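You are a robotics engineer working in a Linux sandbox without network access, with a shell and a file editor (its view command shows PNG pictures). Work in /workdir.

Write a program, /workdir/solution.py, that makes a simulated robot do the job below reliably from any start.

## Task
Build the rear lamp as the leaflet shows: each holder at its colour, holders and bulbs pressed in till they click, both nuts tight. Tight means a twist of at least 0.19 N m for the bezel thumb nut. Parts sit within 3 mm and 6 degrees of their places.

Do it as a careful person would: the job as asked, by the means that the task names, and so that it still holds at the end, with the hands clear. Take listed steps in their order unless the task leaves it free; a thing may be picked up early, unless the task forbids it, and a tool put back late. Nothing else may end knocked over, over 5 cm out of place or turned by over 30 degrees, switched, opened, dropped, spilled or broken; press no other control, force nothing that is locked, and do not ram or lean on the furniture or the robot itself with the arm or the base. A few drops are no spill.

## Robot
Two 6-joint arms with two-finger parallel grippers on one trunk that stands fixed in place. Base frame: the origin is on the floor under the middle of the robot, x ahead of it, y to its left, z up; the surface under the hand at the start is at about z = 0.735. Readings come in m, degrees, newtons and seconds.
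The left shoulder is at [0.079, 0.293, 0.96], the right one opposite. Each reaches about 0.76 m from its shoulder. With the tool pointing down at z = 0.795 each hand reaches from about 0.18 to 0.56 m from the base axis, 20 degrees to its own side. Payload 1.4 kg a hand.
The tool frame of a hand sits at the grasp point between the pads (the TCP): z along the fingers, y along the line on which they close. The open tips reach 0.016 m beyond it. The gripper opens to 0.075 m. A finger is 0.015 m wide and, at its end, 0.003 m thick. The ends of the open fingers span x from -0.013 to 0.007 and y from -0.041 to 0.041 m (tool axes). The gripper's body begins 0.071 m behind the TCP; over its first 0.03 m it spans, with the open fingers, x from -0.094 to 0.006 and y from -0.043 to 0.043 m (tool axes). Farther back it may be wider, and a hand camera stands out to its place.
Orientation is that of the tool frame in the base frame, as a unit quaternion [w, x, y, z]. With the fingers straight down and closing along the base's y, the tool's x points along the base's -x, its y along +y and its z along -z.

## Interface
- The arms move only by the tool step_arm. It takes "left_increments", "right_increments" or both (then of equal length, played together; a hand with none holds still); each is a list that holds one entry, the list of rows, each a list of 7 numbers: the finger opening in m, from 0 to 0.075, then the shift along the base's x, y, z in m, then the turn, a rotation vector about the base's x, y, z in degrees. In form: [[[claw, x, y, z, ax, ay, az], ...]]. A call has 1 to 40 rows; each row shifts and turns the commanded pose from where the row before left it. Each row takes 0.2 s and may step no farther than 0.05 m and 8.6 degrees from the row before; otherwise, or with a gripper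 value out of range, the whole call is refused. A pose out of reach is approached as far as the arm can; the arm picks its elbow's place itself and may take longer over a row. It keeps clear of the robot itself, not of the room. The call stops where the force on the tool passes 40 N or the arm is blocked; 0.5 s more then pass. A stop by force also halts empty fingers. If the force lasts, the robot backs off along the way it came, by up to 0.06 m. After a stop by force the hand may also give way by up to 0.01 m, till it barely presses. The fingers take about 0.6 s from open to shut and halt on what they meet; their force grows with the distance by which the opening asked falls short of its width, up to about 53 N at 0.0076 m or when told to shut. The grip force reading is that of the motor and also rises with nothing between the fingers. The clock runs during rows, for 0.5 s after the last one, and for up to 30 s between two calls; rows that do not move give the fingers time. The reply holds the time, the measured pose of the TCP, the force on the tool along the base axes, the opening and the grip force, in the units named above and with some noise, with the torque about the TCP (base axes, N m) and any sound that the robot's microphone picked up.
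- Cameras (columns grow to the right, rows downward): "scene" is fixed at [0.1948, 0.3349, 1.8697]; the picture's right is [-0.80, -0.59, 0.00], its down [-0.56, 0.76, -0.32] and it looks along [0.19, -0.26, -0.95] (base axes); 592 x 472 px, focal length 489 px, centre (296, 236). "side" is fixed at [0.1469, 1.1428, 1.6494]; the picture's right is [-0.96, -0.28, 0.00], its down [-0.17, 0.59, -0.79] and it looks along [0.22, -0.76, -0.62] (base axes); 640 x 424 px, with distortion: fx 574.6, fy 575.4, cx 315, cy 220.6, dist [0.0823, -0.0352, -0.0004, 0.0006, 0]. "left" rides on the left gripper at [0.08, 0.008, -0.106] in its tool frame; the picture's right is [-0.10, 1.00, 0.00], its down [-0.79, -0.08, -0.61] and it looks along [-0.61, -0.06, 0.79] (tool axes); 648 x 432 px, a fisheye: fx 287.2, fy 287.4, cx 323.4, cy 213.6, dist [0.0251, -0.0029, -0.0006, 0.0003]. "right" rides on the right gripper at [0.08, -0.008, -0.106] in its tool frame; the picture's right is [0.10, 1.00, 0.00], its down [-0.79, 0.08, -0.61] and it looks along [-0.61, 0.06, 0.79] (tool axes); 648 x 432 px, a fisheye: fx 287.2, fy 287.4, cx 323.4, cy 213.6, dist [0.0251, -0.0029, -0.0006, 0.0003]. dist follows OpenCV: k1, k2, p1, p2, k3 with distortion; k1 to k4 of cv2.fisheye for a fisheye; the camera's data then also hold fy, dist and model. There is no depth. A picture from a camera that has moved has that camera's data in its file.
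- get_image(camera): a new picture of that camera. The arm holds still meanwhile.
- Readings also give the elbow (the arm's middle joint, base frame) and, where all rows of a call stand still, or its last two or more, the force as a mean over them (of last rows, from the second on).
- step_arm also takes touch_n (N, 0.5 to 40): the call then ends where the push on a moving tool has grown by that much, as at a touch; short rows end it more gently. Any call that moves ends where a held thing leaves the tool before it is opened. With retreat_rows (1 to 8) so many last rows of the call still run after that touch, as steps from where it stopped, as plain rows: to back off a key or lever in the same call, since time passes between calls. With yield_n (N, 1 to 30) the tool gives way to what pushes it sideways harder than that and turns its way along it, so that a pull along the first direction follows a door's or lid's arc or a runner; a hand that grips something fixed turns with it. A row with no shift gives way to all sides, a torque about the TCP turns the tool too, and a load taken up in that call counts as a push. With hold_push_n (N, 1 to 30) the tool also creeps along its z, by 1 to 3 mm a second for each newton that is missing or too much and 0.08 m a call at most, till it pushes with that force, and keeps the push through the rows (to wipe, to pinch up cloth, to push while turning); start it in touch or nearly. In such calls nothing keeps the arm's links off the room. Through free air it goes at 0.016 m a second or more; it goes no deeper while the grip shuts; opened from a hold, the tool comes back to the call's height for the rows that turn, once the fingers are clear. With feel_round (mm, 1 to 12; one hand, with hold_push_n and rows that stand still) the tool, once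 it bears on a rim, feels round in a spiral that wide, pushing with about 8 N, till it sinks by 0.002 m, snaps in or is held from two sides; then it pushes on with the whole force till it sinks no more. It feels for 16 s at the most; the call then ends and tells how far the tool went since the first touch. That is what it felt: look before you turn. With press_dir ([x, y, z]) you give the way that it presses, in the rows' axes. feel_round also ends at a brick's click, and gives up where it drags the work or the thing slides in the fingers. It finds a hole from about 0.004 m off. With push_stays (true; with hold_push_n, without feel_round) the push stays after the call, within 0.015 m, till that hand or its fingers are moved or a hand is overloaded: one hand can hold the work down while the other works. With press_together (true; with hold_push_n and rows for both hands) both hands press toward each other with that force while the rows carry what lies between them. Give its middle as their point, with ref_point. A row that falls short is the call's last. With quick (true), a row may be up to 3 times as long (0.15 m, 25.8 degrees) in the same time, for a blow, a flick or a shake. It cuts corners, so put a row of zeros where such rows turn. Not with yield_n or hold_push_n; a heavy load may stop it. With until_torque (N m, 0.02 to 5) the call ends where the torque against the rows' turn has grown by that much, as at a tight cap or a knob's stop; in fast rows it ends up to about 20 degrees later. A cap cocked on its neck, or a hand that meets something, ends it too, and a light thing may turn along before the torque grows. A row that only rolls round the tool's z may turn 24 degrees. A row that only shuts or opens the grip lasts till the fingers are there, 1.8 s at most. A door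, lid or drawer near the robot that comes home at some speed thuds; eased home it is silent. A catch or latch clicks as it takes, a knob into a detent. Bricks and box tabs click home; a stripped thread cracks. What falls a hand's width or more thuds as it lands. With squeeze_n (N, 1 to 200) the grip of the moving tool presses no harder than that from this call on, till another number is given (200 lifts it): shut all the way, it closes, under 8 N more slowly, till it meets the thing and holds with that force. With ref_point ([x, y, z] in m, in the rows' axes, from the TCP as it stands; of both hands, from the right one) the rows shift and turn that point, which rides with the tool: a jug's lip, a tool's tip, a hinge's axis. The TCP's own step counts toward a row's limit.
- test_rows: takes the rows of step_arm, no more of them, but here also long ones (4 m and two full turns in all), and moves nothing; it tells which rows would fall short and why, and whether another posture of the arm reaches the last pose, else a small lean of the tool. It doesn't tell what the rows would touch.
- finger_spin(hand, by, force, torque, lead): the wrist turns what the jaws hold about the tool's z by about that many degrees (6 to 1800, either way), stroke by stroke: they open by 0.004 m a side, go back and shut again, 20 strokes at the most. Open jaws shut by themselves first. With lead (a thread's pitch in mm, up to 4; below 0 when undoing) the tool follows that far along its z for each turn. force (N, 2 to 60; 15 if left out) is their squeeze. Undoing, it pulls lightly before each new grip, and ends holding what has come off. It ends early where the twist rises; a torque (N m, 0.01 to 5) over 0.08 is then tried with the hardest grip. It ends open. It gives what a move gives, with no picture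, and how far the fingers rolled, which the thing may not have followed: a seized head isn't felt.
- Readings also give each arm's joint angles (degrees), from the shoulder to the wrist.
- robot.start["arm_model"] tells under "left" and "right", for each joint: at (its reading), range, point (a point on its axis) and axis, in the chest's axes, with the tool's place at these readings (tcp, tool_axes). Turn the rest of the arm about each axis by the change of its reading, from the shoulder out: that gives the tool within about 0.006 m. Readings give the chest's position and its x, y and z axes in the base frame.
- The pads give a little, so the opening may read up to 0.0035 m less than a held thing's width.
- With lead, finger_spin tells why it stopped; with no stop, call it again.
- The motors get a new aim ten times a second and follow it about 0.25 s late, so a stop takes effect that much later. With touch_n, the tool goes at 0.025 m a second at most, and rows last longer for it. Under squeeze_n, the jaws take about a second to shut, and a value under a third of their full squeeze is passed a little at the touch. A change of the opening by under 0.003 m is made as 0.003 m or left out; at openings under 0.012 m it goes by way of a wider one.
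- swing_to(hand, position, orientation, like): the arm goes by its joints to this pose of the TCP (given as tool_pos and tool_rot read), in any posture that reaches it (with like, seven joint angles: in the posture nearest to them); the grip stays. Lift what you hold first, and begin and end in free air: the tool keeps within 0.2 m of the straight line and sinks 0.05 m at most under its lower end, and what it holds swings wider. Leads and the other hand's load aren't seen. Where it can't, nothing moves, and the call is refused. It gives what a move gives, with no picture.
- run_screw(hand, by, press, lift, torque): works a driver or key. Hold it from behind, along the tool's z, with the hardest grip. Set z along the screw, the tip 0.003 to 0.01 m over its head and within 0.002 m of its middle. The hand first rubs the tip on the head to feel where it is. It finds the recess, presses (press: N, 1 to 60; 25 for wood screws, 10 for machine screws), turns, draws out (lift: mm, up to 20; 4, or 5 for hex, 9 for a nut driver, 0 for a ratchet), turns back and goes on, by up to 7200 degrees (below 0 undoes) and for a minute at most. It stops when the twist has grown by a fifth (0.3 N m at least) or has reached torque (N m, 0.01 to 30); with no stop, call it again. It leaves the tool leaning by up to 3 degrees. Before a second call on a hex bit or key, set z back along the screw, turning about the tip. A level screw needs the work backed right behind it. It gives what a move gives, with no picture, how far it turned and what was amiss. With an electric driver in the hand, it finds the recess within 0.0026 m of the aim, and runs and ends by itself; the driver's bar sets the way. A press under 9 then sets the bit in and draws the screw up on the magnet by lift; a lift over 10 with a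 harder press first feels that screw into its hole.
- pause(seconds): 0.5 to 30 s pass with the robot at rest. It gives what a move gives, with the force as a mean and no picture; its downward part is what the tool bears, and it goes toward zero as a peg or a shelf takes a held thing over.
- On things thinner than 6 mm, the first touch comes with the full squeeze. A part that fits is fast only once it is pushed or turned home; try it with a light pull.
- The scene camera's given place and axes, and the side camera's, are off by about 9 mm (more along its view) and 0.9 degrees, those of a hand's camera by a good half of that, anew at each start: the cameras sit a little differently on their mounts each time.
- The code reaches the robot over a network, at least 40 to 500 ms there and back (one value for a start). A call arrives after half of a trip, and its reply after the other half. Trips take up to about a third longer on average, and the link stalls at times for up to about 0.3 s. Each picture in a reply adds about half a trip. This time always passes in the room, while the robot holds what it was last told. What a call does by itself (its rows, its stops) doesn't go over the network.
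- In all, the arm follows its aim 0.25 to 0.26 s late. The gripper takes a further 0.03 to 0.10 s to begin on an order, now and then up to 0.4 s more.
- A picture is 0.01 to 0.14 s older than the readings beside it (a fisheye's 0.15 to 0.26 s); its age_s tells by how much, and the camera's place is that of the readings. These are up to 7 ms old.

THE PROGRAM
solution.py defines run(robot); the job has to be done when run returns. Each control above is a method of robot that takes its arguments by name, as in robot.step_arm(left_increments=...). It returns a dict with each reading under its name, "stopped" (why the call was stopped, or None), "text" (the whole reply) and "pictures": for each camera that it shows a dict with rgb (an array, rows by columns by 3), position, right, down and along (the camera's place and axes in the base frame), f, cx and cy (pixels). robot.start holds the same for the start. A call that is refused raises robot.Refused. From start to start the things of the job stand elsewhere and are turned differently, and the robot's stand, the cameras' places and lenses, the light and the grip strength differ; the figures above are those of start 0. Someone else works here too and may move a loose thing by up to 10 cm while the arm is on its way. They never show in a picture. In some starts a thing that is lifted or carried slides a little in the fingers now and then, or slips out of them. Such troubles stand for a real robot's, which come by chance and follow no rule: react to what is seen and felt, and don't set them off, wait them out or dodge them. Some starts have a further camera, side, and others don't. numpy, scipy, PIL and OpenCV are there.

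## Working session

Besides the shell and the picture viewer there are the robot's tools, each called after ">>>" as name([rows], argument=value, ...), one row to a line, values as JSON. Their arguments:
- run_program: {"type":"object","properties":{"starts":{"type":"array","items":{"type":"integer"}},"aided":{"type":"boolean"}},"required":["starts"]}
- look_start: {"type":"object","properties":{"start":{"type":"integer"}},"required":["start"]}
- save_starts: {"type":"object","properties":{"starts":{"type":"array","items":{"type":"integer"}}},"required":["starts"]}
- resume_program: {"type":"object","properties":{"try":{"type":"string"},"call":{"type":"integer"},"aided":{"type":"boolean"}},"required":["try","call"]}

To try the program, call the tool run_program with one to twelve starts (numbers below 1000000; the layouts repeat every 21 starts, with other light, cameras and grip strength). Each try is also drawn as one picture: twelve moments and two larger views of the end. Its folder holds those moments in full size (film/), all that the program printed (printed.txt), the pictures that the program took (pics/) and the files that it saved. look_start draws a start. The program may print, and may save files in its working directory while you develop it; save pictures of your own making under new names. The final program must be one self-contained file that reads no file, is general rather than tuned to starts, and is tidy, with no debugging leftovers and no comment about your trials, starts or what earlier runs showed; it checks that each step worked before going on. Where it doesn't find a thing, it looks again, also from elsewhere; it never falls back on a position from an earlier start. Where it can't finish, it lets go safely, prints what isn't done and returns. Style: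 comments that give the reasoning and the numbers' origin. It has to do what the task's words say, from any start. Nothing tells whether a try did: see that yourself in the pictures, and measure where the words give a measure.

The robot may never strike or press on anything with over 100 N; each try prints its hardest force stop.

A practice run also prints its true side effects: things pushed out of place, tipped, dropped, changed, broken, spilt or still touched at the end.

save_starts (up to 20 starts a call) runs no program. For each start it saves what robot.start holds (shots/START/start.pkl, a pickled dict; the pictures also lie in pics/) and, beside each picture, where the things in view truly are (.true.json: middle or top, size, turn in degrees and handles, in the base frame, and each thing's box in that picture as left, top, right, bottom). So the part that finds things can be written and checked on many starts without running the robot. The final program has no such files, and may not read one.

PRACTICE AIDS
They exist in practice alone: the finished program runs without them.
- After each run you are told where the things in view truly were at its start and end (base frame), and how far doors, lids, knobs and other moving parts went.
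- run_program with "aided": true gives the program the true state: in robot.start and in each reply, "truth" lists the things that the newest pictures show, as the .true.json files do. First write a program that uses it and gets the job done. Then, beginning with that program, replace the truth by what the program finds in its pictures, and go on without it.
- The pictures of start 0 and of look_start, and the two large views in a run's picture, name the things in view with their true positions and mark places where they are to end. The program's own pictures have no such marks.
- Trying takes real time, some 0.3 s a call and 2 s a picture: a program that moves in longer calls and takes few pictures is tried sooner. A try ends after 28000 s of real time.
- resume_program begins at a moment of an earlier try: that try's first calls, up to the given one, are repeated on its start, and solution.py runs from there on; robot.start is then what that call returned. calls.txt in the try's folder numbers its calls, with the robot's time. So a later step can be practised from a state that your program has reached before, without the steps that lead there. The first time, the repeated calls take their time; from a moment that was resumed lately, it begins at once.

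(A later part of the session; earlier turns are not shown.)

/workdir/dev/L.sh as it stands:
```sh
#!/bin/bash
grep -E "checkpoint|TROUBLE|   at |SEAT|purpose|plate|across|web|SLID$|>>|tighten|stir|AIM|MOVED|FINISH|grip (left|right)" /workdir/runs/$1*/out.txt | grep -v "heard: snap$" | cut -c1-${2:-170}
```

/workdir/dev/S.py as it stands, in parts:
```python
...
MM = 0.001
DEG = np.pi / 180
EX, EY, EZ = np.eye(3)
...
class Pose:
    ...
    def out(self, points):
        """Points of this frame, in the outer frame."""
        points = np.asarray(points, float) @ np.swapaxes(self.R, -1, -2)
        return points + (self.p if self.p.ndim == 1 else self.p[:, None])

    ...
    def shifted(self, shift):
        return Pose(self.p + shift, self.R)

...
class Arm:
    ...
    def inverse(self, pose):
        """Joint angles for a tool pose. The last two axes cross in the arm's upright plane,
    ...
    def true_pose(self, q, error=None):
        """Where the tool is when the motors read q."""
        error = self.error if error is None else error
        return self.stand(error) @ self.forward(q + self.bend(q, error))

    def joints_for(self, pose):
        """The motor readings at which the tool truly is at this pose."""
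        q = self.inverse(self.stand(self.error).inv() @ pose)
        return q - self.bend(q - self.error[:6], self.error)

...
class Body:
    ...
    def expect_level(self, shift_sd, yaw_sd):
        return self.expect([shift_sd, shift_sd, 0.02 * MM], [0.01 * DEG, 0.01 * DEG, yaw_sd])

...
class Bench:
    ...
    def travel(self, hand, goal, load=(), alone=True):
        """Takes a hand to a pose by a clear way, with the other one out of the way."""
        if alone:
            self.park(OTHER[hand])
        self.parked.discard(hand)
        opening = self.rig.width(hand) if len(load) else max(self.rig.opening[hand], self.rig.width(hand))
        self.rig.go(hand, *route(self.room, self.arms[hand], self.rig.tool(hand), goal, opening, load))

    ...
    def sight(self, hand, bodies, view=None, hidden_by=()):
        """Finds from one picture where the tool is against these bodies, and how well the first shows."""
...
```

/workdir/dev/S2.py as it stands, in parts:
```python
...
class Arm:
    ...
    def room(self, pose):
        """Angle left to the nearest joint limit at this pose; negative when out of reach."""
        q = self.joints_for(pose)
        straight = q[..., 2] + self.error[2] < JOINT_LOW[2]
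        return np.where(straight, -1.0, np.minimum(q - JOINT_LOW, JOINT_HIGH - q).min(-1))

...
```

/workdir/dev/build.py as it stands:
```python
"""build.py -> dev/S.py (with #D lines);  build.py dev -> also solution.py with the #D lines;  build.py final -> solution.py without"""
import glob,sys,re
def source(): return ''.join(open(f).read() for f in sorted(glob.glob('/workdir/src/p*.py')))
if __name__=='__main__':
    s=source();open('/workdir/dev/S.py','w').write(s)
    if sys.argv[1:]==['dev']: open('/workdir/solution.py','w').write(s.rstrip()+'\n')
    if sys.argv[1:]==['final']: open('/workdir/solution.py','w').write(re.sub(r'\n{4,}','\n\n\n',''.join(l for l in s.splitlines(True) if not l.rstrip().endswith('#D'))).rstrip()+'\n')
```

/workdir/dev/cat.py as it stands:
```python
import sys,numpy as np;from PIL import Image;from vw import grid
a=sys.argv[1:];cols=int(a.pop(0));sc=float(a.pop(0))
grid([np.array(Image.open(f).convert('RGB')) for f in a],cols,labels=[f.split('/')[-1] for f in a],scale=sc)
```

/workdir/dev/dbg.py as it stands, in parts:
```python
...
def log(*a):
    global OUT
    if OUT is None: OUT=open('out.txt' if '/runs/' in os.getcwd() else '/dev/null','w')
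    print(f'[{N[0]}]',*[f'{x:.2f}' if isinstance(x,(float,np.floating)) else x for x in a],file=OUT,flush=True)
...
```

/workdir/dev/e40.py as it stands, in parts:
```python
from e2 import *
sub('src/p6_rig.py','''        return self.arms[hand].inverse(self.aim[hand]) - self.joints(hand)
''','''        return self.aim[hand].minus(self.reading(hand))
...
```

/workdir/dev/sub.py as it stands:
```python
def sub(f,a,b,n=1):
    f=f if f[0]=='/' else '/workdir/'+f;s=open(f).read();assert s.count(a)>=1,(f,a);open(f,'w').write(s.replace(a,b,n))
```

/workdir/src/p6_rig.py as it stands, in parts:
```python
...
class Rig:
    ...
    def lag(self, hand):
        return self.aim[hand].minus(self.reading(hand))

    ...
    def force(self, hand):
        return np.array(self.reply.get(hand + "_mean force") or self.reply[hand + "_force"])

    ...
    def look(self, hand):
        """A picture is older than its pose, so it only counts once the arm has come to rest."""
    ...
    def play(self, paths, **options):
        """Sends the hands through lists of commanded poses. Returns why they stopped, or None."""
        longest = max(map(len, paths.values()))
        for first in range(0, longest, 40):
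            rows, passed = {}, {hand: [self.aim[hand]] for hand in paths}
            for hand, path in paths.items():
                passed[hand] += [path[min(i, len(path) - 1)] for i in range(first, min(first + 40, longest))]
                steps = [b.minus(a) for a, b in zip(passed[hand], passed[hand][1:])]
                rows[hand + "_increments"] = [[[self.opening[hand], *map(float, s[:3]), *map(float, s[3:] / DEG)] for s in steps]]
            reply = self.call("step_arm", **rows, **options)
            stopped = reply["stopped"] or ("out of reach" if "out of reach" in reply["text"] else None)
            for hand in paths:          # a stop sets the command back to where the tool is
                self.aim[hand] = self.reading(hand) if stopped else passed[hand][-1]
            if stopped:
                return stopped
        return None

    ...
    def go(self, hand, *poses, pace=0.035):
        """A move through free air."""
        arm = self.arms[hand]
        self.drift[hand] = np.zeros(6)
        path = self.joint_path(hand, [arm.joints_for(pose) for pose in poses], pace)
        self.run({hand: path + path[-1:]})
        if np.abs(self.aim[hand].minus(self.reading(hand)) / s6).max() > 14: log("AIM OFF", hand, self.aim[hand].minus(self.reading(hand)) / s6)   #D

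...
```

>>> run_program(starts=[202,209,211,212], aided=true)

```text
start 202: the program ran to its end; ended at 2931 s after 1627 calls; force stops 0; side effects: none; picture: runs/030_start202/film.png
truly, at the start (base frame, m): rear lamp housing middle [0.511, 0.08, 0.771], turned -88.0 degrees; reflector cup middle [0.487, 0.586, 0.756], turned -88.0 degrees; amber lens middle [0.584, 0.468, 0.763], turned -180.0 degrees; reflector cup middle [0.504, 0.504, 0.757], turned -114.0 degrees; red lens middle [0.677, 0.423, 0.754], turned -106.0 degrees; reflector cup middle [0.496, 0.392, 0.757], turned -180.0 degrees; red lens middle [0.582, 0.598, 0.76], turned 1.0 degrees; reflector cup middle [0.496, 0.316, 0.757], turned -180.0 degrees; clear lens middle [0.584, 0.392, 0.763], turned -180.0 degrees; lamp bezel middle [0.631, 0.093, 0.761], turned -87.0 degrees; orange bulb holder middle [0.468, -0.122, 0.746], turned 56.0 degrees; amber flasher bulb middle [0.564, -0.292, 0.754], turned 157.0 degrees; red bulb holder middle [0.43, -0.304, 0.747], turned -128.0 degrees; clear signal bulb middle [0.509, -0.462, 0.749], turned 19.0 degrees; blue bulb holder middle [0.386, -0.413, 0.747], turned -22.0 degrees; clear signal bulb middle [0.572, -0.371, 0.754], turned 2.0 degrees
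truly, at the end (base frame, m): rear lamp housing middle [0.294, -0.003, 0.771], turned -90.0 degrees; reflector cup middle [0.278, -0.112, 0.781], turned -17.0 degrees; amber lens middle [0.571, 0.496, 0.763], turned -180.0 degrees; reflector cup middle [0.294, -0.036, 0.768], turned 120.0 degrees; red lens middle [0.677, 0.423, 0.754], turned -106.0 degrees; reflector cup middle [0.294, 0.031, 0.768], turned -64.0 degrees; red lens middle [0.582, 0.598, 0.76], turned 1.0 degrees; reflector cup middle [0.295, 0.099, 0.768], turned -32.0 degrees; clear lens middle [0.584, 0.392, 0.763], turned -180.0 degrees; lamp bezel middle [0.631, 0.093, 0.761], turned -87.0 degrees; orange bulb holder middle [0.295, 0.099, 0.76], turned -91.0 degrees; amber flasher bulb middle [0.564, -0.292, 0.754], turned 157.0 degrees; red bulb holder middle [0.295, 0.031, 0.76], turned -84.0 degrees; clear signal bulb middle [0.509, -0.462, 0.749], turned 19.0 degrees; blue bulb holder middle [0.294, -0.037, 0.76], turned -93.0 degrees; clear signal bulb middle [0.572, -0.371, 0.755], turned 2.0 degrees
Stopped, because no grey cup is to be found. Not done: grey cup, amber bulb, clear bulb, clear bulb, clear bulb, amber lens, red lens, red lens, clear lens, grey bezel, brass nut, brass nut, last check

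start 209: the program ran to its end; ended at 3509 s after 1939 calls; force stops 0; side effects: none; picture: runs/030_start209/film.png
truly, at the start (base frame, m): rear lamp housing middle [0.488, 0.059, 0.771], turned -87.0 degrees; reflector cup middle [0.438, 0.589, 0.753], turned 66.0 degrees; amber lens middle [0.622, 0.476, 0.763], turned 51.0 degrees; reflector cup middle [0.465, 0.485, 0.757], turned 28.0 degrees; red lens middle [0.664, 0.333, 0.754], turned -18.0 degrees; reflector cup middle [0.496, 0.392, 0.757], turned 180.0 degrees; red lens middle [0.546, 0.598, 0.76], turned 48.0 degrees; reflector cup middle [0.496, 0.316, 0.757], turned 180.0 degrees; clear lens middle [0.572, 0.35, 0.763], turned 75.0 degrees; lamp bezel middle [0.614, 0.1, 0.761], turned -88.0 degrees; orange bulb holder middle [0.488, -0.186, 0.76], turned -1.0 degrees; amber flasher bulb middle [0.538, -0.263, 0.768], turned -1.0 degrees; red bulb holder middle [0.484, -0.338, 0.76], turned -1.0 degrees; clear signal bulb middle [0.61, -0.502, 0.745], turned -12.0 degrees; blue bulb holder middle [0.437, -0.403, 0.747], turned 143.0 degrees; clear signal bulb middle [0.536, -0.339, 0.768], turned -1.0 degrees
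truly, at the end (base frame, m): rear lamp housing middle [0.296, -0.002, 0.771], turned -90.0 degrees; reflector cup middle [0.295, -0.103, 0.768], turned -82.0 degrees; amber lens middle [0.296, 0.101, 0.794], turned -50.0 degrees; reflector cup middle [0.296, -0.036, 0.768], turned 127.0 degrees; red lens middle [0.297, 0.033, 0.794], turned -154.0 degrees; reflector cup middle [0.296, 0.033, 0.768], turned 130.0 degrees; red lens middle [0.296, -0.035, 0.794], turned 101.0 degrees; reflector cup middle [0.296, 0.101, 0.768], turned -20.0 degrees; clear lens middle [0.296, -0.103, 0.794], turned 52.0 degrees; lamp bezel middle [0.295, -0.001, 0.787], turned -90.0 degrees; orange bulb holder middle [0.296, 0.1, 0.76], turned -129.0 degrees; amber flasher bulb middle [0.296, 0.1, 0.784], turned 179.0 degrees; red bulb holder middle [0.296, 0.033, 0.76], turned -110.0 degrees; clear signal bulb middle [0.296, -0.103, 0.784], turned -89.0 degrees; blue bulb holder middle [0.296, -0.036, 0.76], turned 77.0 degrees; clear signal bulb middle [0.296, -0.036, 0.784], turned 56.0 degrees
Stopped, because the fingers cannot get at the brass nut. Not done: brass nut, last check

start 211: the program ran to its end; ended at 3279 s after 1738 calls; force stops 0; side effects: none; picture: runs/030_start211/film.png
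truly, at the start (base frame, m): rear lamp housing middle [0.481, 0.084, 0.771], turned -90.0 degrees; reflector cup middle [0.496, 0.544, 0.757], turned -180.0 degrees; amber lens middle [0.584, 0.468, 0.763], turned -180.0 degrees; reflector cup middle [0.479, 0.443, 0.757], turned 172.0 degrees; red lens middle [0.584, 0.316, 0.763], turned -180.0 degrees; reflector cup middle [0.732, 0.328, 0.748], turned 159.0 degrees; red lens middle [0.584, 0.544, 0.763], turned -180.0 degrees; reflector cup middle [0.461, 0.342, 0.757], turned 176.0 degrees; clear lens middle [0.584, 0.392, 0.763], turned -180.0 degrees; lamp bezel middle [0.637, 0.052, 0.761], turned -88.0 degrees; orange bulb holder middle [0.514, -0.109, 0.746], turned 93.0 degrees; amber flasher bulb middle [0.535, -0.262, 0.768], turned 0.0 degrees; red bulb holder middle [0.403, -0.297, 0.747], turned -23.0 degrees; clear signal bulb middle [0.535, -0.414, 0.768], turned 0.0 degrees; blue bulb holder middle [0.431, -0.547, 0.747], turned 49.0 degrees; clear signal bulb middle [0.535, -0.338, 0.768], turned 0.0 degrees
truly, at the end (base frame, m): rear lamp housing middle [0.303, 0.001, 0.771], turned -90.0 degrees; reflector cup middle [0.303, -0.1, 0.768], turned -67.0 degrees; amber lens middle [0.303, 0.103, 0.794], turned -173.0 degrees; reflector cup middle [0.303, 0.036, 0.768], turned 72.0 degrees; red lens middle [0.303, 0.036, 0.794], turned -41.0 degrees; reflector cup middle [0.303, -0.032, 0.768], turned 34.0 degrees; red lens middle [0.303, -0.033, 0.794], turned 46.0 degrees; reflector cup middle [0.303, 0.103, 0.768], turned -37.0 degrees; clear lens middle [0.303, -0.1, 0.794], turned -176.0 degrees; lamp bezel middle [0.302, 0.001, 0.786], turned -90.0 degrees; orange bulb holder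 middle [0.303, 0.103, 0.76], turned -148.0 degrees; amber flasher bulb middle [0.303, 0.103, 0.784], turned 72.0 degrees; red bulb holder middle [0.303, 0.035, 0.76], turned 103.0 degrees; clear signal bulb middle [0.303, -0.101, 0.784], turned 104.0 degrees; blue bulb holder middle [0.303, -0.033, 0.76], turned -150.0 degrees; clear signal bulb middle [0.303, -0.033, 0.784], turned 114.0 degrees
The lamp is built.

start 212: the program ran to its end; ended at 2907 s after 1496 calls; force stops 0; side effects: none; picture: runs/030_start212/film.png
truly, at the start (base frame, m): rear lamp housing middle [0.424, -0.096, 0.771], turned -101.0 degrees; reflector cup middle [0.401, 0.401, 0.756], turned -6.0 degrees; amber lens middle [0.534, 0.299, 0.763], turned 180.0 degrees; reflector cup middle [0.446, 0.3, 0.757], turned 180.0 degrees; red lens middle [0.672, 0.236, 0.754], turned -133.0 degrees; reflector cup middle [0.524, 0.141, 0.757], turned 69.0 degrees; red lens middle [0.572, 0.416, 0.759], turned -110.0 degrees; reflector cup middle [0.445, 0.148, 0.757], turned 180.0 degrees; clear lens middle [0.511, 0.222, 0.763], turned 9.0 degrees; lamp bezel middle [0.565, -0.089, 0.761], turned -92.0 degrees; orange bulb holder middle [0.406, -0.339, 0.755], turned 42.0 degrees; amber flasher bulb middle [0.485, -0.412, 0.768], turned 0.0 degrees; red bulb holder middle [0.433, -0.488, 0.76], turned 0.0 degrees; clear signal bulb middle [0.522, -0.576, 0.754], turned -157.0 degrees; blue bulb holder middle [0.38, -0.512, 0.747], turned 101.0 degrees; clear signal bulb middle [0.511, -0.484, 0.754], turned 172.0 degrees
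truly, at the end (base frame, m): rear lamp housing middle [0.304, -0.005, 0.771], turned -90.0 degrees; reflector cup middle [0.304, -0.107, 0.768], turned -152.0 degrees; amber lens middle [0.303, 0.097, 0.794], turned 128.0 degrees; reflector cup middle [0.304, -0.039, 0.768], turned -80.0 degrees; red lens middle [0.304, 0.029, 0.794], turned -160.0 degrees; reflector cup middle [0.304, 0.029, 0.768], turned 102.0 degrees; red lens middle [0.304, -0.039, 0.794], turned 151.0 degrees; reflector cup middle [0.304, 0.097, 0.768], turned -89.0 degrees; clear lens middle [0.304, -0.107, 0.794], turned 148.0 degrees; lamp bezel middle [0.303, -0.005, 0.786], turned 90.0 degrees; orange bulb holder middle [0.304, 0.097, 0.76], turned -52.0 degrees; amber flasher bulb middle [0.304, 0.097, 0.784], turned -160.0 degrees; red bulb holder middle [0.304, 0.029, 0.76], turned 17.0 degrees; clear signal bulb middle [0.304, -0.107, 0.784], turned 178.0 degrees; blue bulb holder middle [0.304, -0.039, 0.76], turned 47.0 degrees; white bulb holder middle [0.304, -0.107, 0.76], turned -13.0 degrees
The lamp is built.
```

```bash
cd /workdir; for s in 202 209 211 212; do echo == $s; dev/L.sh 030_start$s 200 | grep -E "TROUBLE|   at |FINISH|clearing|AIM" | cut -c1-200; done
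```

```text
== 202
[705] TROUBLE the cup does not sit right
[705]    at check_seat:2360 < assemble:2318 < put_in:2272 < work:2542
[1003] TROUBLE the fingers cannot get at the grey cup
[1003]    at take:2248 < put_in:2270 < work:2542
[1029] AIM OFF right [ 3.79  2.6  14.53 -0.02 -1.55 -0.26]
[1048] TROUBLE the fingers cannot get at the grey cup
[1048]    at take:2248 < put_in:2270 < work:2542
[1074] AIM OFF right [ 2.45 -0.31 15.84 -0.04 -1.65 -0.13]
[1332] TROUBLE no grey cup is to be found
[1332]    at find:1937 < put_in:2267 < work:2542
[1625] TROUBLE no grey cup is to be found
[1625]    at find:1937 < put_in:2267 < work:2542
[1627] FINISH [('cup', 'grey'), ('bulb', 'amber'), ('bulb', 'clear'), ('bulb', 'clear'), ('bulb', 'clear'), ('lens', 'amber'), ('lens', 'red'), ('lens', 'red'), ('lens', 'clear'), ('bezel', 'grey'), (
== 209
[769] TROUBLE the thing is no longer where it was
[769]    at reach_for:2079 < pick_up:2102 < take:2249 < put_in:2270 < work:2542
[1002] TROUBLE the lens does not sit right
[1002]    at check_seat:2360 < assemble:2318 < put_in:2272 < work:2542
[1076] TROUBLE a move was stopped (out of reach)
[1076]    at run:1401 < go:1420 < travel:1821 < line_up:2291 < assemble:2305 < put_in:2272 < work:2542
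[1460] TROUBLE step_arm was refused: row 3 steps farther than a row can; nothing moved
[1460]    at call:1374 < play:1389 < run:1399 < screw:2426 < assemble:2310 < put_in:2272 < work:2542
[1520] TROUBLE there is no clear way for the arm
[1520]    at route:1551 < travel:1821 < reach_for:2069 < make_fast:2332 < put_in:2269 < work:2542
[1569] TROUBLE there is no clear way for the arm
[1569]    at route:1551 < travel:1821 < reach_for:2069 < make_fast:2332 < put_in:2269 < work:2542
[1666] TROUBLE the fingers cannot get at the brass nut
[1666]    at take:2248 < put_in:2270 < work:2542
[1711] TROUBLE the fingers cannot get at the brass nut
[1711]    at take:2248 < put_in:2270 < work:2542
[1756] TROUBLE the fingers cannot get at the brass nut
[1756]    at take:2248 < put_in:2270 < work:2542
[1801] TROUBLE the fingers cannot get at the brass nut
[1801]    at take:2248 < put_in:2270 < work:2542
[1846] TROUBLE the fingers cannot get at the brass nut
[1846]    at take:2248 < put_in:2270 < work:2542
[1891] TROUBLE the fingers cannot get at the brass nut
[1891]    at take:2248 < put_in:2270 < work:2542
[1936] TROUBLE the fingers cannot get at the brass nut
[1936]    at take:2248 < put_in:2270 < work:2542
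[1938] FINISH [('nut', 'brass'), ('check', 'last')] 3508.80 real=5114 cpu=250
== 211
[1405] TROUBLE step_arm was refused: row 3 steps farther than a row can; nothing moved
[1405]    at call:1374 < play:1389 < run:1399 < screw:2426 < assemble:2310 < put_in:2272 < work:2542
[1467] TROUBLE there is no clear way for the arm
[1467]    at route:1551 < travel:1821 < reach_for:2069 < make_fast:2332 < put_in:2269 < work:2542
[1518] TROUBLE there is no clear way for the arm
[1518]    at route:1551 < travel:1821 < reach_for:2069 < make_fast:2332 < put_in:2269 < work:2542
[1737] FINISH [('check', 'last')] 3279.00 real=5770 cpu=206
== 212
[1197] TROUBLE the nut does not slide down its stud
[1197]    at slide_down:2413 < assemble:2307 < put_in:2272 < work:2542
[1496] FINISH [('check', 'last')] 2906.70 real=5657 cpu=166
```

View /workdir/runs/030_start211/film.png

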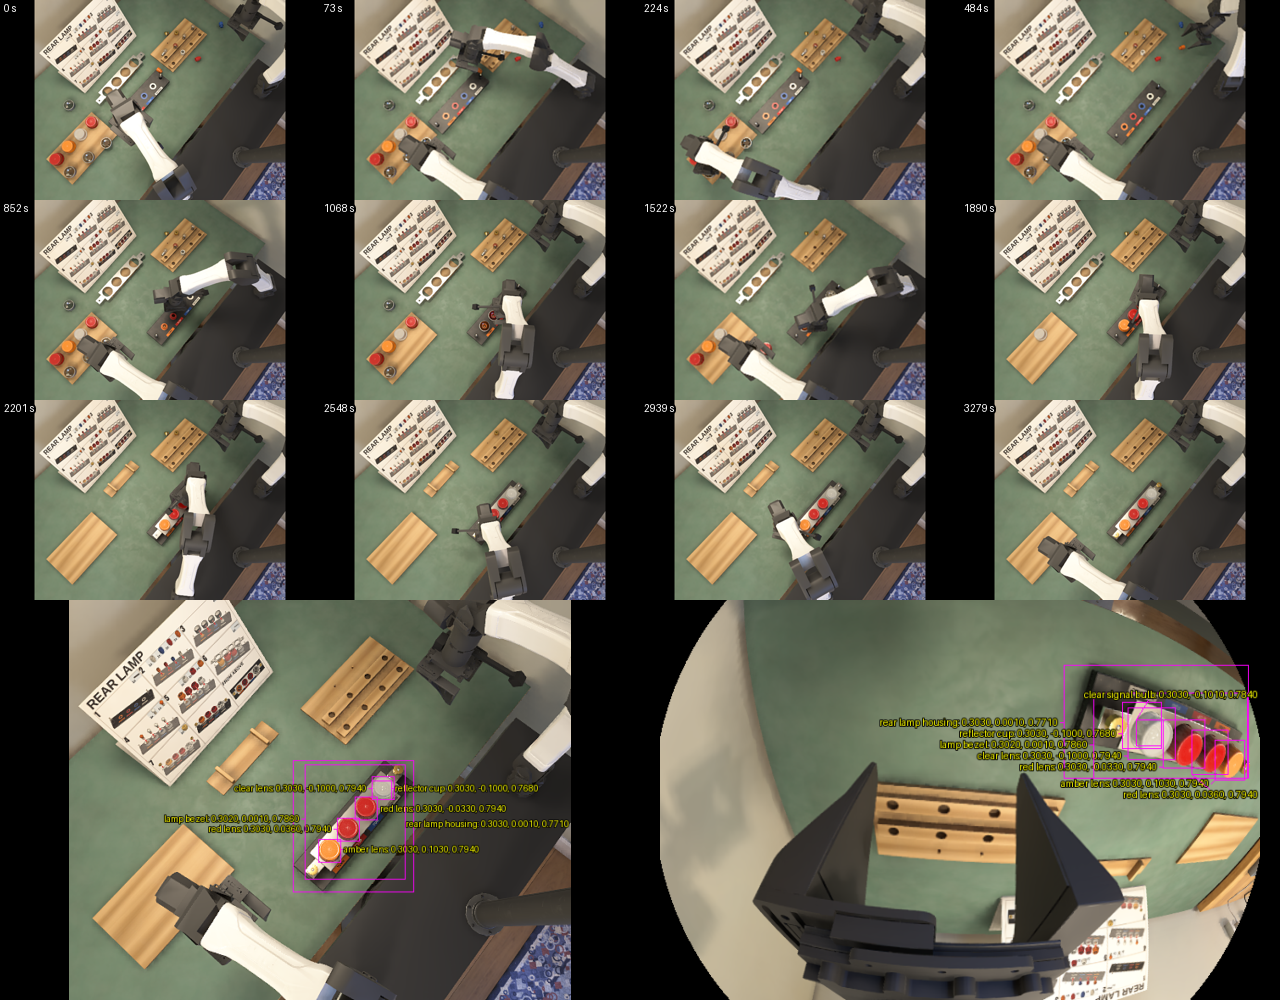

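```bash
cd /workdir && cat > dev/R.sh <<'EOF'
#!/bin/bash
# R.sh run from to [width]
awk -v a=$2 -v b=$3 '{n=substr($1,2)+0; if(n>=a&&n<=b)print}' /workdir/runs/$1*/out.txt | sed -e 's/  */ /g' | cut -c1-${4:-190}
EOF
chmod +x dev/R.sh; dev/R.sh 030_start202 645 706; ls runs/030_start202/dbg | awk -F_ '$1>=640 && $1<=770' | tr '\n' ' '
```

```text
[648] hover 0 [ 0.01 -0.08 -0.59]
[649] push 38.00 0 -> [ 0.39 -1.12 2.75 -0.24 0.01 -0.09] [-0.03 -0.34 0.13] 
[650] push 33.00 2 -> [ 0.56 -1.28 6.07 -0.2 -0.1 -0.09] [-0.48 -0.54 4.89] 
[651] push 46.00 0 -> [-1.03 2.76 -4.58 0.5 0.19 -0.02] [-0.21 0.29 -0.82] 
[656] hover 0 [0.06 0.65 0.01]
[657] push 38.00 0 -> [ 0.32 -0.15 3.87 -0.31 -0.14 0.06] [-0.53 0.41 -0.1 ] 
[658] push 33.00 2 -> [ 0.17 1.41 -0.67 0.12 0.28 0.15] [-0.16 0.63 0.14] 
[659] push 20.00 2.50 -> [-0.32 0.8 -0.08 0.01 0.24 0.15] [-0.18 -0.25 1.47] 
[660] push 19.92 0 -> [ 0.47 0.19 0.81 0. 0. -0. ] [-0.71 0.63 -0.46] 
[663] sight q [-59.75 37.89 89. 51.48 -6.36 -74.35] 0.91 222 drift [-0.43 -0.34 -0.4 -0.06 -0.04 -0.03] moved in tool [ 1.59 -0.15 -0.47 0.04 -0.05 -0.23]
[663] SEAT ('cup', 'grey') 34 [-0.68 0.27 -1.13 1.79 0.14 0.03] 0.74
[664] MOVED reflector cup [0.294, -0.036, 0.768] tilt 0 yaw 120.00
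[664] checkpoint 7 ('cup', 'grey') t=1112.4 real=988 cpu=114
[672] found grey cup [479.38 592.53 754.67] tilt 16.27 merit 0.69 [ 0.12 0.03 -0.76]
[672] grip grey cup left cost 0.43 tilt 6.64 width 50.40 opening 61.40
[674] lowered 42 [ 1.73 0.45 1.24 -0.33 -0.05 -0.41] lag [-0.9 -1.85 2.61 0.1 -0.24 -0.05]
[675] sight q [ 32.42 70.97 30.33 81.68 -7.73 -105.66] 0.86 150 drift [-1.06 -0.97 -0.47 0.07 0.07 -0.02] moved in tool [-0.77 0.97 -0.46 1.22 -1.97 0.2 ]
[676] lowered 22 [ 0.4 -0.65 4.88 0.43 -0.59 -0.15] lag [-1.39 -1.17 -2.3 -0.34 0.35 0.1 ]
[677] sight q [ 32.77 72.75 30.31 80.79 -8.85 -106.1 ] 0.91 150 drift [ 0.65 -2.77 -0.45 -0.03 -0.06 -0.05] moved in tool [ 2.01 -1.74 -0.17 1.08 -0.75 0.12]
[682] hover 0 [ 5.03 4.51 -0.26]
[684] lowered 0 [-1.13 -1.21 0.6 -0.16 0.44 0.16] lag [-1.37 0.92 0.27 0.03 -0.08 -0.01]
[686] shut 49.80 of 50.40 22.70 [-0.24 -0.24 -0.54 -0.04 0.21 0.09]
[688] SLID? 0.30 0.46 [ 1.73 -0.24 7.95 0.07 0.59 0.01]
[688] in hand 0.30 [-0.12 -0.33 0.6 0.67 0.17 0.12] TRUE d [ 4.4 -1.8 -0.8] tilt 15 mine 18.9
[688] purpose home
[690] lowered 0 [0.9 1.38 1.9 0.2 0.04 0.14] lag [-4.39 -2.14 -0.37 0.16 0.48 0.23]
[691] SLID? 0.25 0.50 [-3.85 0.21 6.98 0.37 -8.46 0.08]
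[691] in hand 0.25 [ 0.32 -0.36 0.04 0.54 0.04 0.1 ] TRUE d [-7.5 -3.5 2.2] tilt 5 mine 0.4
[691] sight q [-50.94 58.39 55.64 68.83 -12.72 66.73] 0.73 341 drift [ 0.87 0.51 0.28 0.01 0.02 -0.04] moved in tool [ 3.12 -0.87 1.06 -0.02 0.02 0.11]
[692] lowered 0 [-1.32 0.52 -1.8 0.45 0.07 0.09] lag [-3.03 -2.6 1.48 -0.29 0.39 0.14]
[693] SLID? 0.29 0.59 [-1.36 0.1 7.69 -1.43 0.03 -0.25]
[693] SLID
[693] in hand 0.59 [-0.07 0.1 0.3 -1.43 0.03 -0.25] TRUE d [-7.6 -3.8 10. ] tilt 5 mine 1.8
[693] sight q [-51.57 59.04 57.67 66.12 -12.9 67.29] 0.79 326 drift [ 0.28 0.26 0.09 0.04 0.05 -0.03] moved in tool [-0.08 -0.09 -0.51 -0.08 -0.05 0.05]
[698] hover 0 [ 0.44 -1.03 3.66]
[699] push 38.00 0 -> [ 1.09 -1.72 3.15 -0.32 -0.21 -0.01] [ 0.42 -0.54 0.23] 
[700] push 33.00 2 -> [ 0.1 0.95 -1.36 0.11 -0.04 0.05] [-0.82 0.36 0.92] 
[701] push 20.00 2.50 -> [ 0.32 -0.56 10.11 -0.09 -0.3 -0.03] [ 1.2 -1.23 5.41] 
[702] push 30.11 0 -> [-0.32 -0.39 1.25 -0.27 0.31 0.02] [-0.22 -0.04 0.46] 
[705] sight q [-51.15 55.03 58.61 67.48 -13.82 66.71] 0.71 381 drift [-0.13 -0.01 -1.22 0.17 0.15 -0. ] moved in tool [-1.3 0.43 -1.24 0.1 -0.08 -0.18]
[705] SEAT ('cup', 'grey') 102 [-0.22 -0.1 1.44 -0.88 0.11 0. ] 0.29
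[705] TROUBLE the cup does not sit right
[705] at check_seat:2360 < assemble:2318 < put_in:2272 < work:2542
[706] MOVED reflector cup [0.277, -0.11, 0.781] tilt 37 yaw -15.00
0642_hand.jpg 0642_sight.jpg 0644_hand.jpg 0644_sight.jpg 0663_seat.jpg 0663_sight.jpg 0672_insp0.jpg 0672_insp1.jpg 0675_sight.jpg 0677_sight.jpg 0688_hand.jpg 0691_hand.jpg 0691_sight.jpg 0693_hand.jpg 0693_sight.jpg 0705_seat.jpg 0705_sight.jpg 0719_seat.jpg 
```

```bash
cd /workdir && D=runs/030_start202/dbg; python3 dev/cat.py 4 0.75 $D/0672_insp0.jpg $D/0675_sight.jpg $D/0677_sight.jpg $D/0688_hand.jpg $D/0691_hand.jpg $D/0693_sight.jpg $D/0705_sight.jpg $D/0719_seat.jpg; dev/R.sh 030_start202 706 1100 | grep -v "lowered\|hover" | head -50
```

```text
[706] MOVED reflector cup [0.277, -0.11, 0.781] tilt 37 yaw -15.00
[719] plate 6 0.81 [295.28 0.94 735. ] -89.49 [0.5 0.59 0.22 0.07 0.07 0.06]
[719] SEAT ('cup', 'grey') -102 [-0.07 0.62 -0.6 -0.1 -0.05 0. ] 0.85
[719] SEAT ('cup', 'grey') -34 [-0.17 -0.36 -0.43 -0.05 -0.35 -0.04] 0.80
[719] SEAT ('cup', 'grey') 34 [-0.07 0.35 -0.41 -0.71 -0.39 0.08] 0.85
[743] checkpoint 7 ('cup', 'grey') t=1256.1 real=1093 cpu=124
[994] found red lens [671.83 432.62 753.66] tilt 0.37 merit 1.00 [-0.18 -0.31 -0.06]
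[994] found red lens [573.92 605.65 759.55] tilt 11.95 merit 0.89 [-98.09 172.71 5.83]
[994] found amber lens [564. 504.02 762.8 ] tilt 0.37 merit 0.87
[994] found clear lens [578.89 399.96 762.36] tilt 0.23 merit 0.86 [-0.36 -0.48 0.04]
[994] found grey cup [ 736.08 -199.99 757.69] tilt 151.08 merit 0.59
[994] found brass nut [ 634.37 -326.94 743.27] tilt 0.22 merit 0.90 [ 0.89 -71.96 0.15]
[994] found brass nut [ 633.53 -254.89 743.34] tilt 0.30 merit 0.89 [0.05 0.09 0.21]
[994] found clear bulb [ 513.49 -110.86 745.42] tilt 81.17 merit 0.75 [-64.19 253.17 -9.13]
[994] found clear bulb [ 577.59 -363.43 754.4 ] tilt 81.07 merit 0.72 [-0.1 0.59 -0.15]
[994] found clear bulb [ 518.69 -455.87 748.1 ] tilt 97.72 merit 0.71 [-58.99 -91.84 -6.45]
[994] found amber bulb [ 570.18 -282.49 754.36] tilt 81.14 merit 0.66 [ 0.21 0.32 -0.1 ]
[1003] found grey cup [ 764.46 -211.61 757.6 ] tilt 96.03 merit 0.60 [ 28.38 -11.61 -0.09]
[1003] TROUBLE the fingers cannot get at the grey cup
[1003] at take:2248 < put_in:2270 < work:2542
[1018] plate 6 0.75 [294.99 0.66 735. ] -89.49 [0.42 0.76 0.49 0.16 0.15 0.2 ]
[1018] SEAT ('cup', 'grey') -102 [-0.15 0.71 -0.64 -0.11 0.12 -0.01] 0.85
[1018] SEAT ('cup', 'grey') -34 [-0.19 -0.35 -0.44 -0.04 -0.35 0.04] 0.82
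[1018] SEAT ('cup', 'grey') 34 [-0.09 0.29 -0.45 -0.79 -0.36 0.5 ] 0.81
[1029] AIM OFF right [ 3.79 2.6 14.53 -0.02 -1.55 -0.26]
[1040] found grey cup [ 735.86 -199.44 757.89] tilt 152.39 merit 0.53 [-28.59 12.16 0.29]
[1040] found brass nut [ 633.46 -255.87 743.2 ] tilt 0.19 merit 0.85 [-0.91 71.07 -0.08]
[1040] found brass nut [ 634.25 -327.54 743.44] tilt 0.22 merit 0.84 [-0.12 -0.6 0.16]
[1040] checkpoint 7 ('cup', 'grey') t=1819.2 real=1457 cpu=192
[1048] found grey cup [ 764.11 -211.84 757.67] tilt 95.87 merit 0.62 [ 28.25 -12.4 -0.22]
[1048] TROUBLE the fingers cannot get at the grey cup
[1048] at take:2248 < put_in:2270 < work:2542
[1063] plate 6 0.78 [295.3 1.25 735. ] -89.53 [0.58 0.87 0.41 0.1 0.17 0.07]
[1063] SEAT ('cup', 'grey') -102 [-0.3 0.14 -0.02 -0.15 -0.03 0.04] 0.81
[1063] SEAT ('cup', 'grey') -34 [-0.11 -0.3 -0.49 0.06 -0.47 0.03] 0.80
[1063] SEAT ('cup', 'grey') 34 [ 0. 0.35 -0.53 -0.63 -0.62 0.55] 0.82
[1074] AIM OFF right [ 2.45 -0.31 15.84 -0.04 -1.65 -0.13]
[1085] found brass nut [ 633.76 -256.61 743.1 ] tilt 0.24 merit 0.93 [ 0.3 -0.74 -0.09]
[1085] found brass nut [ 634.78 -328.84 743.19] tilt 0.21 merit 0.91 [ 1.32 -72.97 -0.01]
[1085] checkpoint 7 ('cup', 'grey') t=1888.8 real=1506 cpu=200
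```

View /workdir/tmp/m.png

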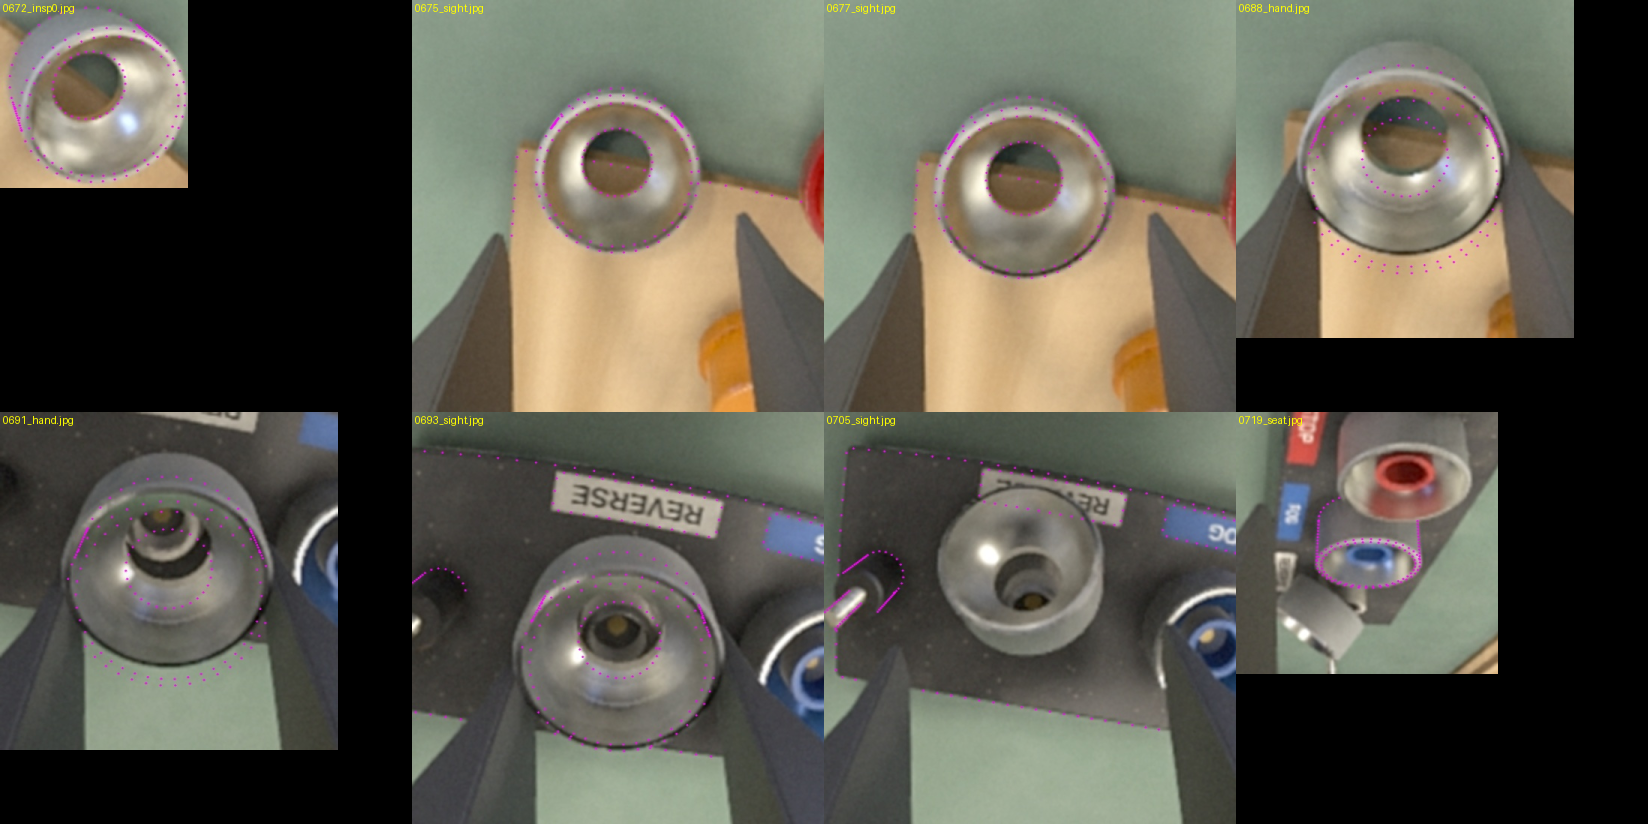

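```bash
cd /workdir && ls runs/030_start202; sed -n 674,688p runs/030_start202/calls.txt | cut -c1-420; grep -h "hover" runs/030_start*/out.txt | awk '{gsub(/[\[\]]/," "); d=sqrt($4*$4+$5*$5); if (d>1.5) print}' ; grep -h "hover" runs/030_start*/out.txt | wc -l
```

```text
calls.txt
ck
dbg
film
film.png
out.txt
pics
printed.txt
solution.py
stock
674 1135.4 s step_arm
675 1135.5 s get_image
676 1137.0 s step_arm
677 1137.2 s get_image
678 1139.1 s step_arm
679 1140.1 s step_arm
680 1141.3 s step_arm
681 1142.6 s step_arm
682 1143.8 s step_arm
683 1145.2 s step_arm
684 1146.7 s step_arm
685 1148.7 s step_arm
686 1149.9 s step_arm
687 1151.1 s step_arm
688 1151.2 s get_image
 192     hover 0  -2.59 -0.39 -5.65 
 682     hover 0   5.03  4.51 -0.26 
 651     hover 0  -1.2  -1.06 -0.93 
 760     hover 0  -1.89  0.72 -3.18 
 916     hover 0  1.37 1.29 0.62 
 1082     hover 0  1.95 2.51 5.96 
198
```

```bash
cd /workdir && python3 - <<'EOF'
import re,glob,numpy as np
rows=[]
for f in glob.glob('runs/030_start*/out.txt')+glob.glob('runs/029_start*/out.txt'):
    q=None
    for l in open(f):
        n=[float(x) for x in re.findall(r'-?\d+\.?\d*',l)]
        if '] sight q' in l: q=n[1:7];rows.append((q[2],'s',f[5:17],n[0],n[9:12],n[15:18]))
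        elif 'hover' in l and q: rows.append((q[2],'h',f[5:17],n[0],n[2:5]))
        elif '] shut' in l and q: rows.append((q[2],'shut',f[5:17],n[0],n[4:7]))
for r in sorted((r for r in rows if r[0]<39),key=lambda r:r[2:4]): print(*r)
EOF
```

```text
32.37 s 029_start1/o 710.0 [-0.57, 0.11, -0.51] [-2.19, 0.5, -0.59]
37.83 s 029_start1/o 712.0 [-0.01, 0.18, -0.4] [0.16, -0.43, -0.18]
37.83 h 029_start1/o 714.0 [-0.01, -0.54, -1.25]
37.83 shut 029_start1/o 718.0 [1.55, 0.43, 4.88]
34.97 s 029_start2/o 978.0 [-0.89, 0.4, 0.03] [-2.53, 3.77, -0.69]
30.96 s 029_start2/o 980.0 [-1.29, 0.11, -0.74] [-1.57, 3.1, -0.72]
30.96 h 029_start2/o 984.0 [-0.63, 0.08, -1.24]
30.96 shut 029_start2/o 989.0 [-0.91, 0.37, 0.85]
31.02 s 029_start2/o 1564.0 [-0.67, -0.1, 0.15] [-1.02, -1.58, 0.99]
29.33 s 029_start2/o 1566.0 [-0.1, 0.23, -0.15] [0.48, 0.36, -0.61]
29.33 h 029_start2/o 1571.0 [-0.63, -0.18, -2.36]
29.33 shut 029_start2/o 1575.0 [0.5, 0.54, -1.35]
26.62 s 030_start202 185.0 [-1.62, 2.24, -1.87] [-11.04, -0.51, -1.03]
29.96 s 030_start202 187.0 [-0.25, -0.1, -2.88] [2.77, 1.34, -2.3]
29.96 h 030_start202 192.0 [-2.59, -0.39, -5.65]
29.96 shut 030_start202 197.0 [-7.02, 6.92, -0.69]
29.96 shut 030_start202 199.0 [1.18, -0.24, 0.71]
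30.81 s 030_start202 627.0 [-0.73, -0.44, -0.33] [-0.9, 1.05, -0.73]
38.15 s 030_start202 629.0 [0.01, -1.07, -0.75] [1.07, 0.4, -0.37]
38.15 h 030_start202 633.0 [0.28, -0.13, 0.28]
38.15 shut 030_start202 637.0 [1.51, 0.82, 4.03]
30.33 s 030_start202 675.0 [-1.06, -0.97, -0.47] [-0.77, 0.97, -0.46]
30.31 s 030_start202 677.0 [0.65, -2.77, -0.45] [2.01, -1.74, -0.17]
30.31 h 030_start202 682.0 [5.03, 4.51, -0.26]
30.31 shut 030_start202 686.0 [-0.24, -0.24, -0.54]
29.48 s 030_start209 676.0 [0.19, -0.78, 0.09] [-0.17, -0.83, -0.26]
24.13 s 030_start209 678.0 [0.62, 0.76, -1.01] [1.55, -0.25, -1.23]
24.13 h 030_start209 680.0 [-0.22, -0.17, 0.93]
24.13 shut 030_start209 685.0 [0.31, -0.39, -0.76]
28.38 s 030_start209 914.0 [1.33, -1.87, -0.36] [1.47, 1.65, -1.6]
32.83 s 030_start209 916.0 [0.79, -1.19, -0.25] [-0.85, -0.06, -0.06]
32.83 h 030_start209 918.0 [-0.52, 0.34, 1.88]
32.83 shut 030_start209 922.0 [-1.14, 0.8, -6.11]
28.1 s 030_start209 970.0 [0.71, -0.98, 0.32] [-1.32, 0.79, -0.52]
37.59 s 030_start209 972.0 [0.37, -0.86, -0.44] [-1.32, -0.06, -0.37]
37.59 h 030_start209 976.0 [0.27, -0.4, -0.33]
37.59 shut 030_start209 980.0 [-0.81, 0.78, -1.89]
29.23 s 030_start209 1063.0 [1.05, -0.57, 0.3] [-0.57, 0.79, -1.01]
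31.78 s 030_start209 1065.0 [0.46, -0.76, 0.25] [-0.99, -1.2, -0.57]
31.78 h 030_start209 1068.0 [0.02, -0.66, -0.02]
31.78 shut 030_start209 1073.0 [-0.42, -1.16, -2.7]
21.72 s 030_start209 1229.0 [0.12, 0.07, 1.0] [-0.31, 0.15, -0.24]
30.29 s 030_start209 1231.0 [-0.07, -0.12, 0.13] [-1.32, 0.71, -0.66]
30.29 h 030_start209 1236.0 [-1.12, -0.45, -2.14]
30.29 shut 030_start209 1240.0 [1.99, 0.05, 0.54]
32.28 s 030_start209 1342.0 [-0.81, 1.0, -1.16] [1.34, -0.98, -1.25]
37.91 s 030_start209 1344.0 [-0.52, 0.9, -0.44] [-0.56, 0.46, 0.78]
37.91 h 030_start209 1346.0 [-0.2, -0.03, 1.56]
37.91 shut 030_start209 1350.0 [-0.39, -0.37, -3.23]
33.21 s 030_start211 177.0 [0.12, -0.19, -0.52] [-0.39, 1.3, -0.39]
38.81 s 030_start211 179.0 [-0.02, -0.07, -1.94] [0.4, -0.44, -0.2]
38.81 h 030_start211 184.0 [-0.42, -0.17, -0.95]
38.81 shut 030_start211 188.0 [-0.26, -0.61, -1.14]
38.81 shut 030_start211 190.0 [0.21, 0.64, 0.12]
29.01 s 030_start211 622.0 [-1.82, -0.26, -0.65] [-1.24, -2.03, -1.0]
30.55 s 030_start211 624.0 [-0.98, -0.41, -0.51] [-0.01, 0.74, -0.18]
30.55 h 030_start211 628.0 [-0.55, -0.42, 1.94]
30.55 shut 030_start211 632.0 [-0.13, -0.13, -2.07]
38.12 s 030_start211 644.0 [0.0, -1.43, -0.32] [-0.03, 2.66, 0.08]
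29.49 s 030_start211 704.0 [-0.82, -1.84, -0.23] [-2.76, -0.32, -0.17]
33.96 s 030_start211 706.0 [-0.63, -1.4, -0.52] [0.41, 0.25, -0.45]
33.96 h 030_start211 707.0 [-0.42, -0.29, 1.32]
33.96 shut 030_start211 711.0 [-0.83, -0.72, -1.57]
32.05 s 030_start211 1001.0 [-0.52, -3.19, -0.58] [3.25, 0.24, -0.42]
35.38 s 030_start211 1003.0 [-1.3, -3.36, -0.51] [-0.18, -0.03, -0.22]
35.38 h 030_start211 1005.0 [-0.22, -0.07, -2.15]
35.38 shut 030_start211 1009.0 [-0.01, -0.58, -2.16]
30.29 s 030_start211 1075.0 [-0.27, -1.38, 0.15] [-1.51, 0.52, 0.53]
37.49 s 030_start211 1077.0 [-0.28, -1.32, -0.43] [-0.33, 0.13, -0.88]
37.49 h 030_start211 1082.0 [1.95, 2.51, 5.96]
37.49 shut 030_start211 1086.0 [-0.12, -0.52, 0.05]
34.54 s 030_start211 1114.0 [-0.54, -1.48, 0.07] [1.82, 0.02, 0.26]
31.5 s 030_start211 1175.0 [0.12, 0.13, 1.92] [-1.51, 1.3, 0.62]
34.97 s 030_start211 1177.0 [-0.69, -0.19, 1.21] [-3.19, 0.7, 1.39]
34.97 h 030_start211 1179.0 [-0.62, -0.21, -0.06]
34.97 shut 030_start211 1183.0 [-0.51, 0.45, -0.03]
32.38 s 030_start211 1608.0 [-0.82, 0.26, -0.04] [-1.15, -0.07, 0.35]
32.16 s 030_start211 1610.0 [-0.04, -0.62, 1.11] [0.84, -0.19, -0.25]
32.16 h 030_start211 1614.0 [-0.3, 0.45, 0.81]
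32.16 shut 030_start211 1618.0 [-0.15, -0.33, -0.56]
31.78 s 030_start212 484.0 [-0.24, 0.02, -0.34] [-1.71, -0.37, -0.2]
32.18 s 030_start212 486.0 [-0.42, -1.56, 0.12] [1.71, 1.64, -0.22]
32.18 h 030_start212 488.0 [0.25, 0.47, -1.16]
32.18 shut 030_start212 492.0 [1.21, -0.34, 1.66]
37.1 s 030_start212 819.0 [-0.97, -0.12, 0.03] [-0.91, 2.13, -1.3]
38.72 s 030_start212 821.0 [-0.6, -0.75, 0.09] [0.49, 0.33, -0.43]
38.72 h 030_start212 822.0 [0.04, -0.7, 0.58]
38.72 shut 030_start212 826.0 [-0.48, 0.2, -0.91]
38.89 s 030_start212 956.0 [-0.09, -1.37, -0.72] [0.27, 2.69, -1.36]
38.29 s 030_start212 958.0 [0.03, -0.84, -0.67] [0.04, 0.27, -0.12]
38.29 h 030_start212 960.0 [-0.36, 0.03, -1.55]
38.29 shut 030_start212 964.0 [0.03, 0.71, -1.66]
31.52 s 030_start212 993.0 [0.32, 0.0, -0.47] [-0.53, 1.1, -0.42]
35.77 s 030_start212 995.0 [0.36, 0.05, -0.58] [-0.2, 0.15, 0.16]
35.77 h 030_start212 1000.0 [-0.0, 0.46, 0.7]
35.77 shut 030_start212 1004.0 [-1.89, -0.98, -2.97]
29.72 s 030_start212 1367.0 [-6.45, -1.68, -2.52] [4.36, 5.4, -4.53]
31.52 s 030_start212 1369.0 [-5.64, -2.52, -2.36] [0.24, -1.21, 0.04]
31.52 h 030_start212 1373.0 [-0.1, 0.28, 0.28]
31.52 shut 030_start212 1377.0 [1.61, -1.67, 5.29]
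```

```bash
cd /workdir/dev && cat >> dbg.py <<'EOF'
JL=[None]
def joints(rig,hands):
    if '/runs/' not in os.getcwd(): return
    if JL[0] is None: JL[0]=open('joints.txt','w')
    for h in hands:
        a=rig.arms[h]
        print(f'[{N[0]}]',h[0],'raw',np.array(rig.reply.get(h+'_joint angles')),'inv',np.degrees(rig.joints(h)).round(1),'aim',np.degrees(a.inverse(rig.aim[h])).round(1),'lag',(rig.lag(h)/s6).round(1),'F',rig.force(h).round(0),file=JL[0],flush=True)
EOF
python3 - <<'EOF'
from e2 import *
sub('src/p6_rig.py','''            if stopped:
                return stopped
''','''            dbg.joints(self, paths)   #D
            if stopped:
                return stopped
''')
EOF
python3 build.py dev; cd ..; echo /workdir/runs/030_start202/ck/664.pkl > tmp/resume; cat > tmp/exp.py <<'EOF'
rig=job.rig;arm=rig.arms['left']
q=np.array([32.4,60,50,72,-8,-105.])*DEG
p=arm.true_pose(q);p=p.shifted(EZ*(0.86-p.p[2]))
job.travel('left',p)
q=arm.joints_for(p)
for e in (45,40,36,33,30,27,24,21,24,27,30,33,36,40):
    q2=q.copy();q2[2]=e*DEG;q2[1]+=(q[2]-q2[2])*0.45;q2[3]+=(q[2]-q2[2])*0.55
    rig.go('left',arm.true_pose(q2));rig.play({'left':[rig.aim['left']]*5})
    v=rig.look('left');b=job.room.bodies[2];job.sight('left',[b.expect_level(0.01*MM,0.01*DEG)],v);rig.drift['left']*=0
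log(rig.robot.start.get('arm_model'))
EOF
```

```text
(no output)
```

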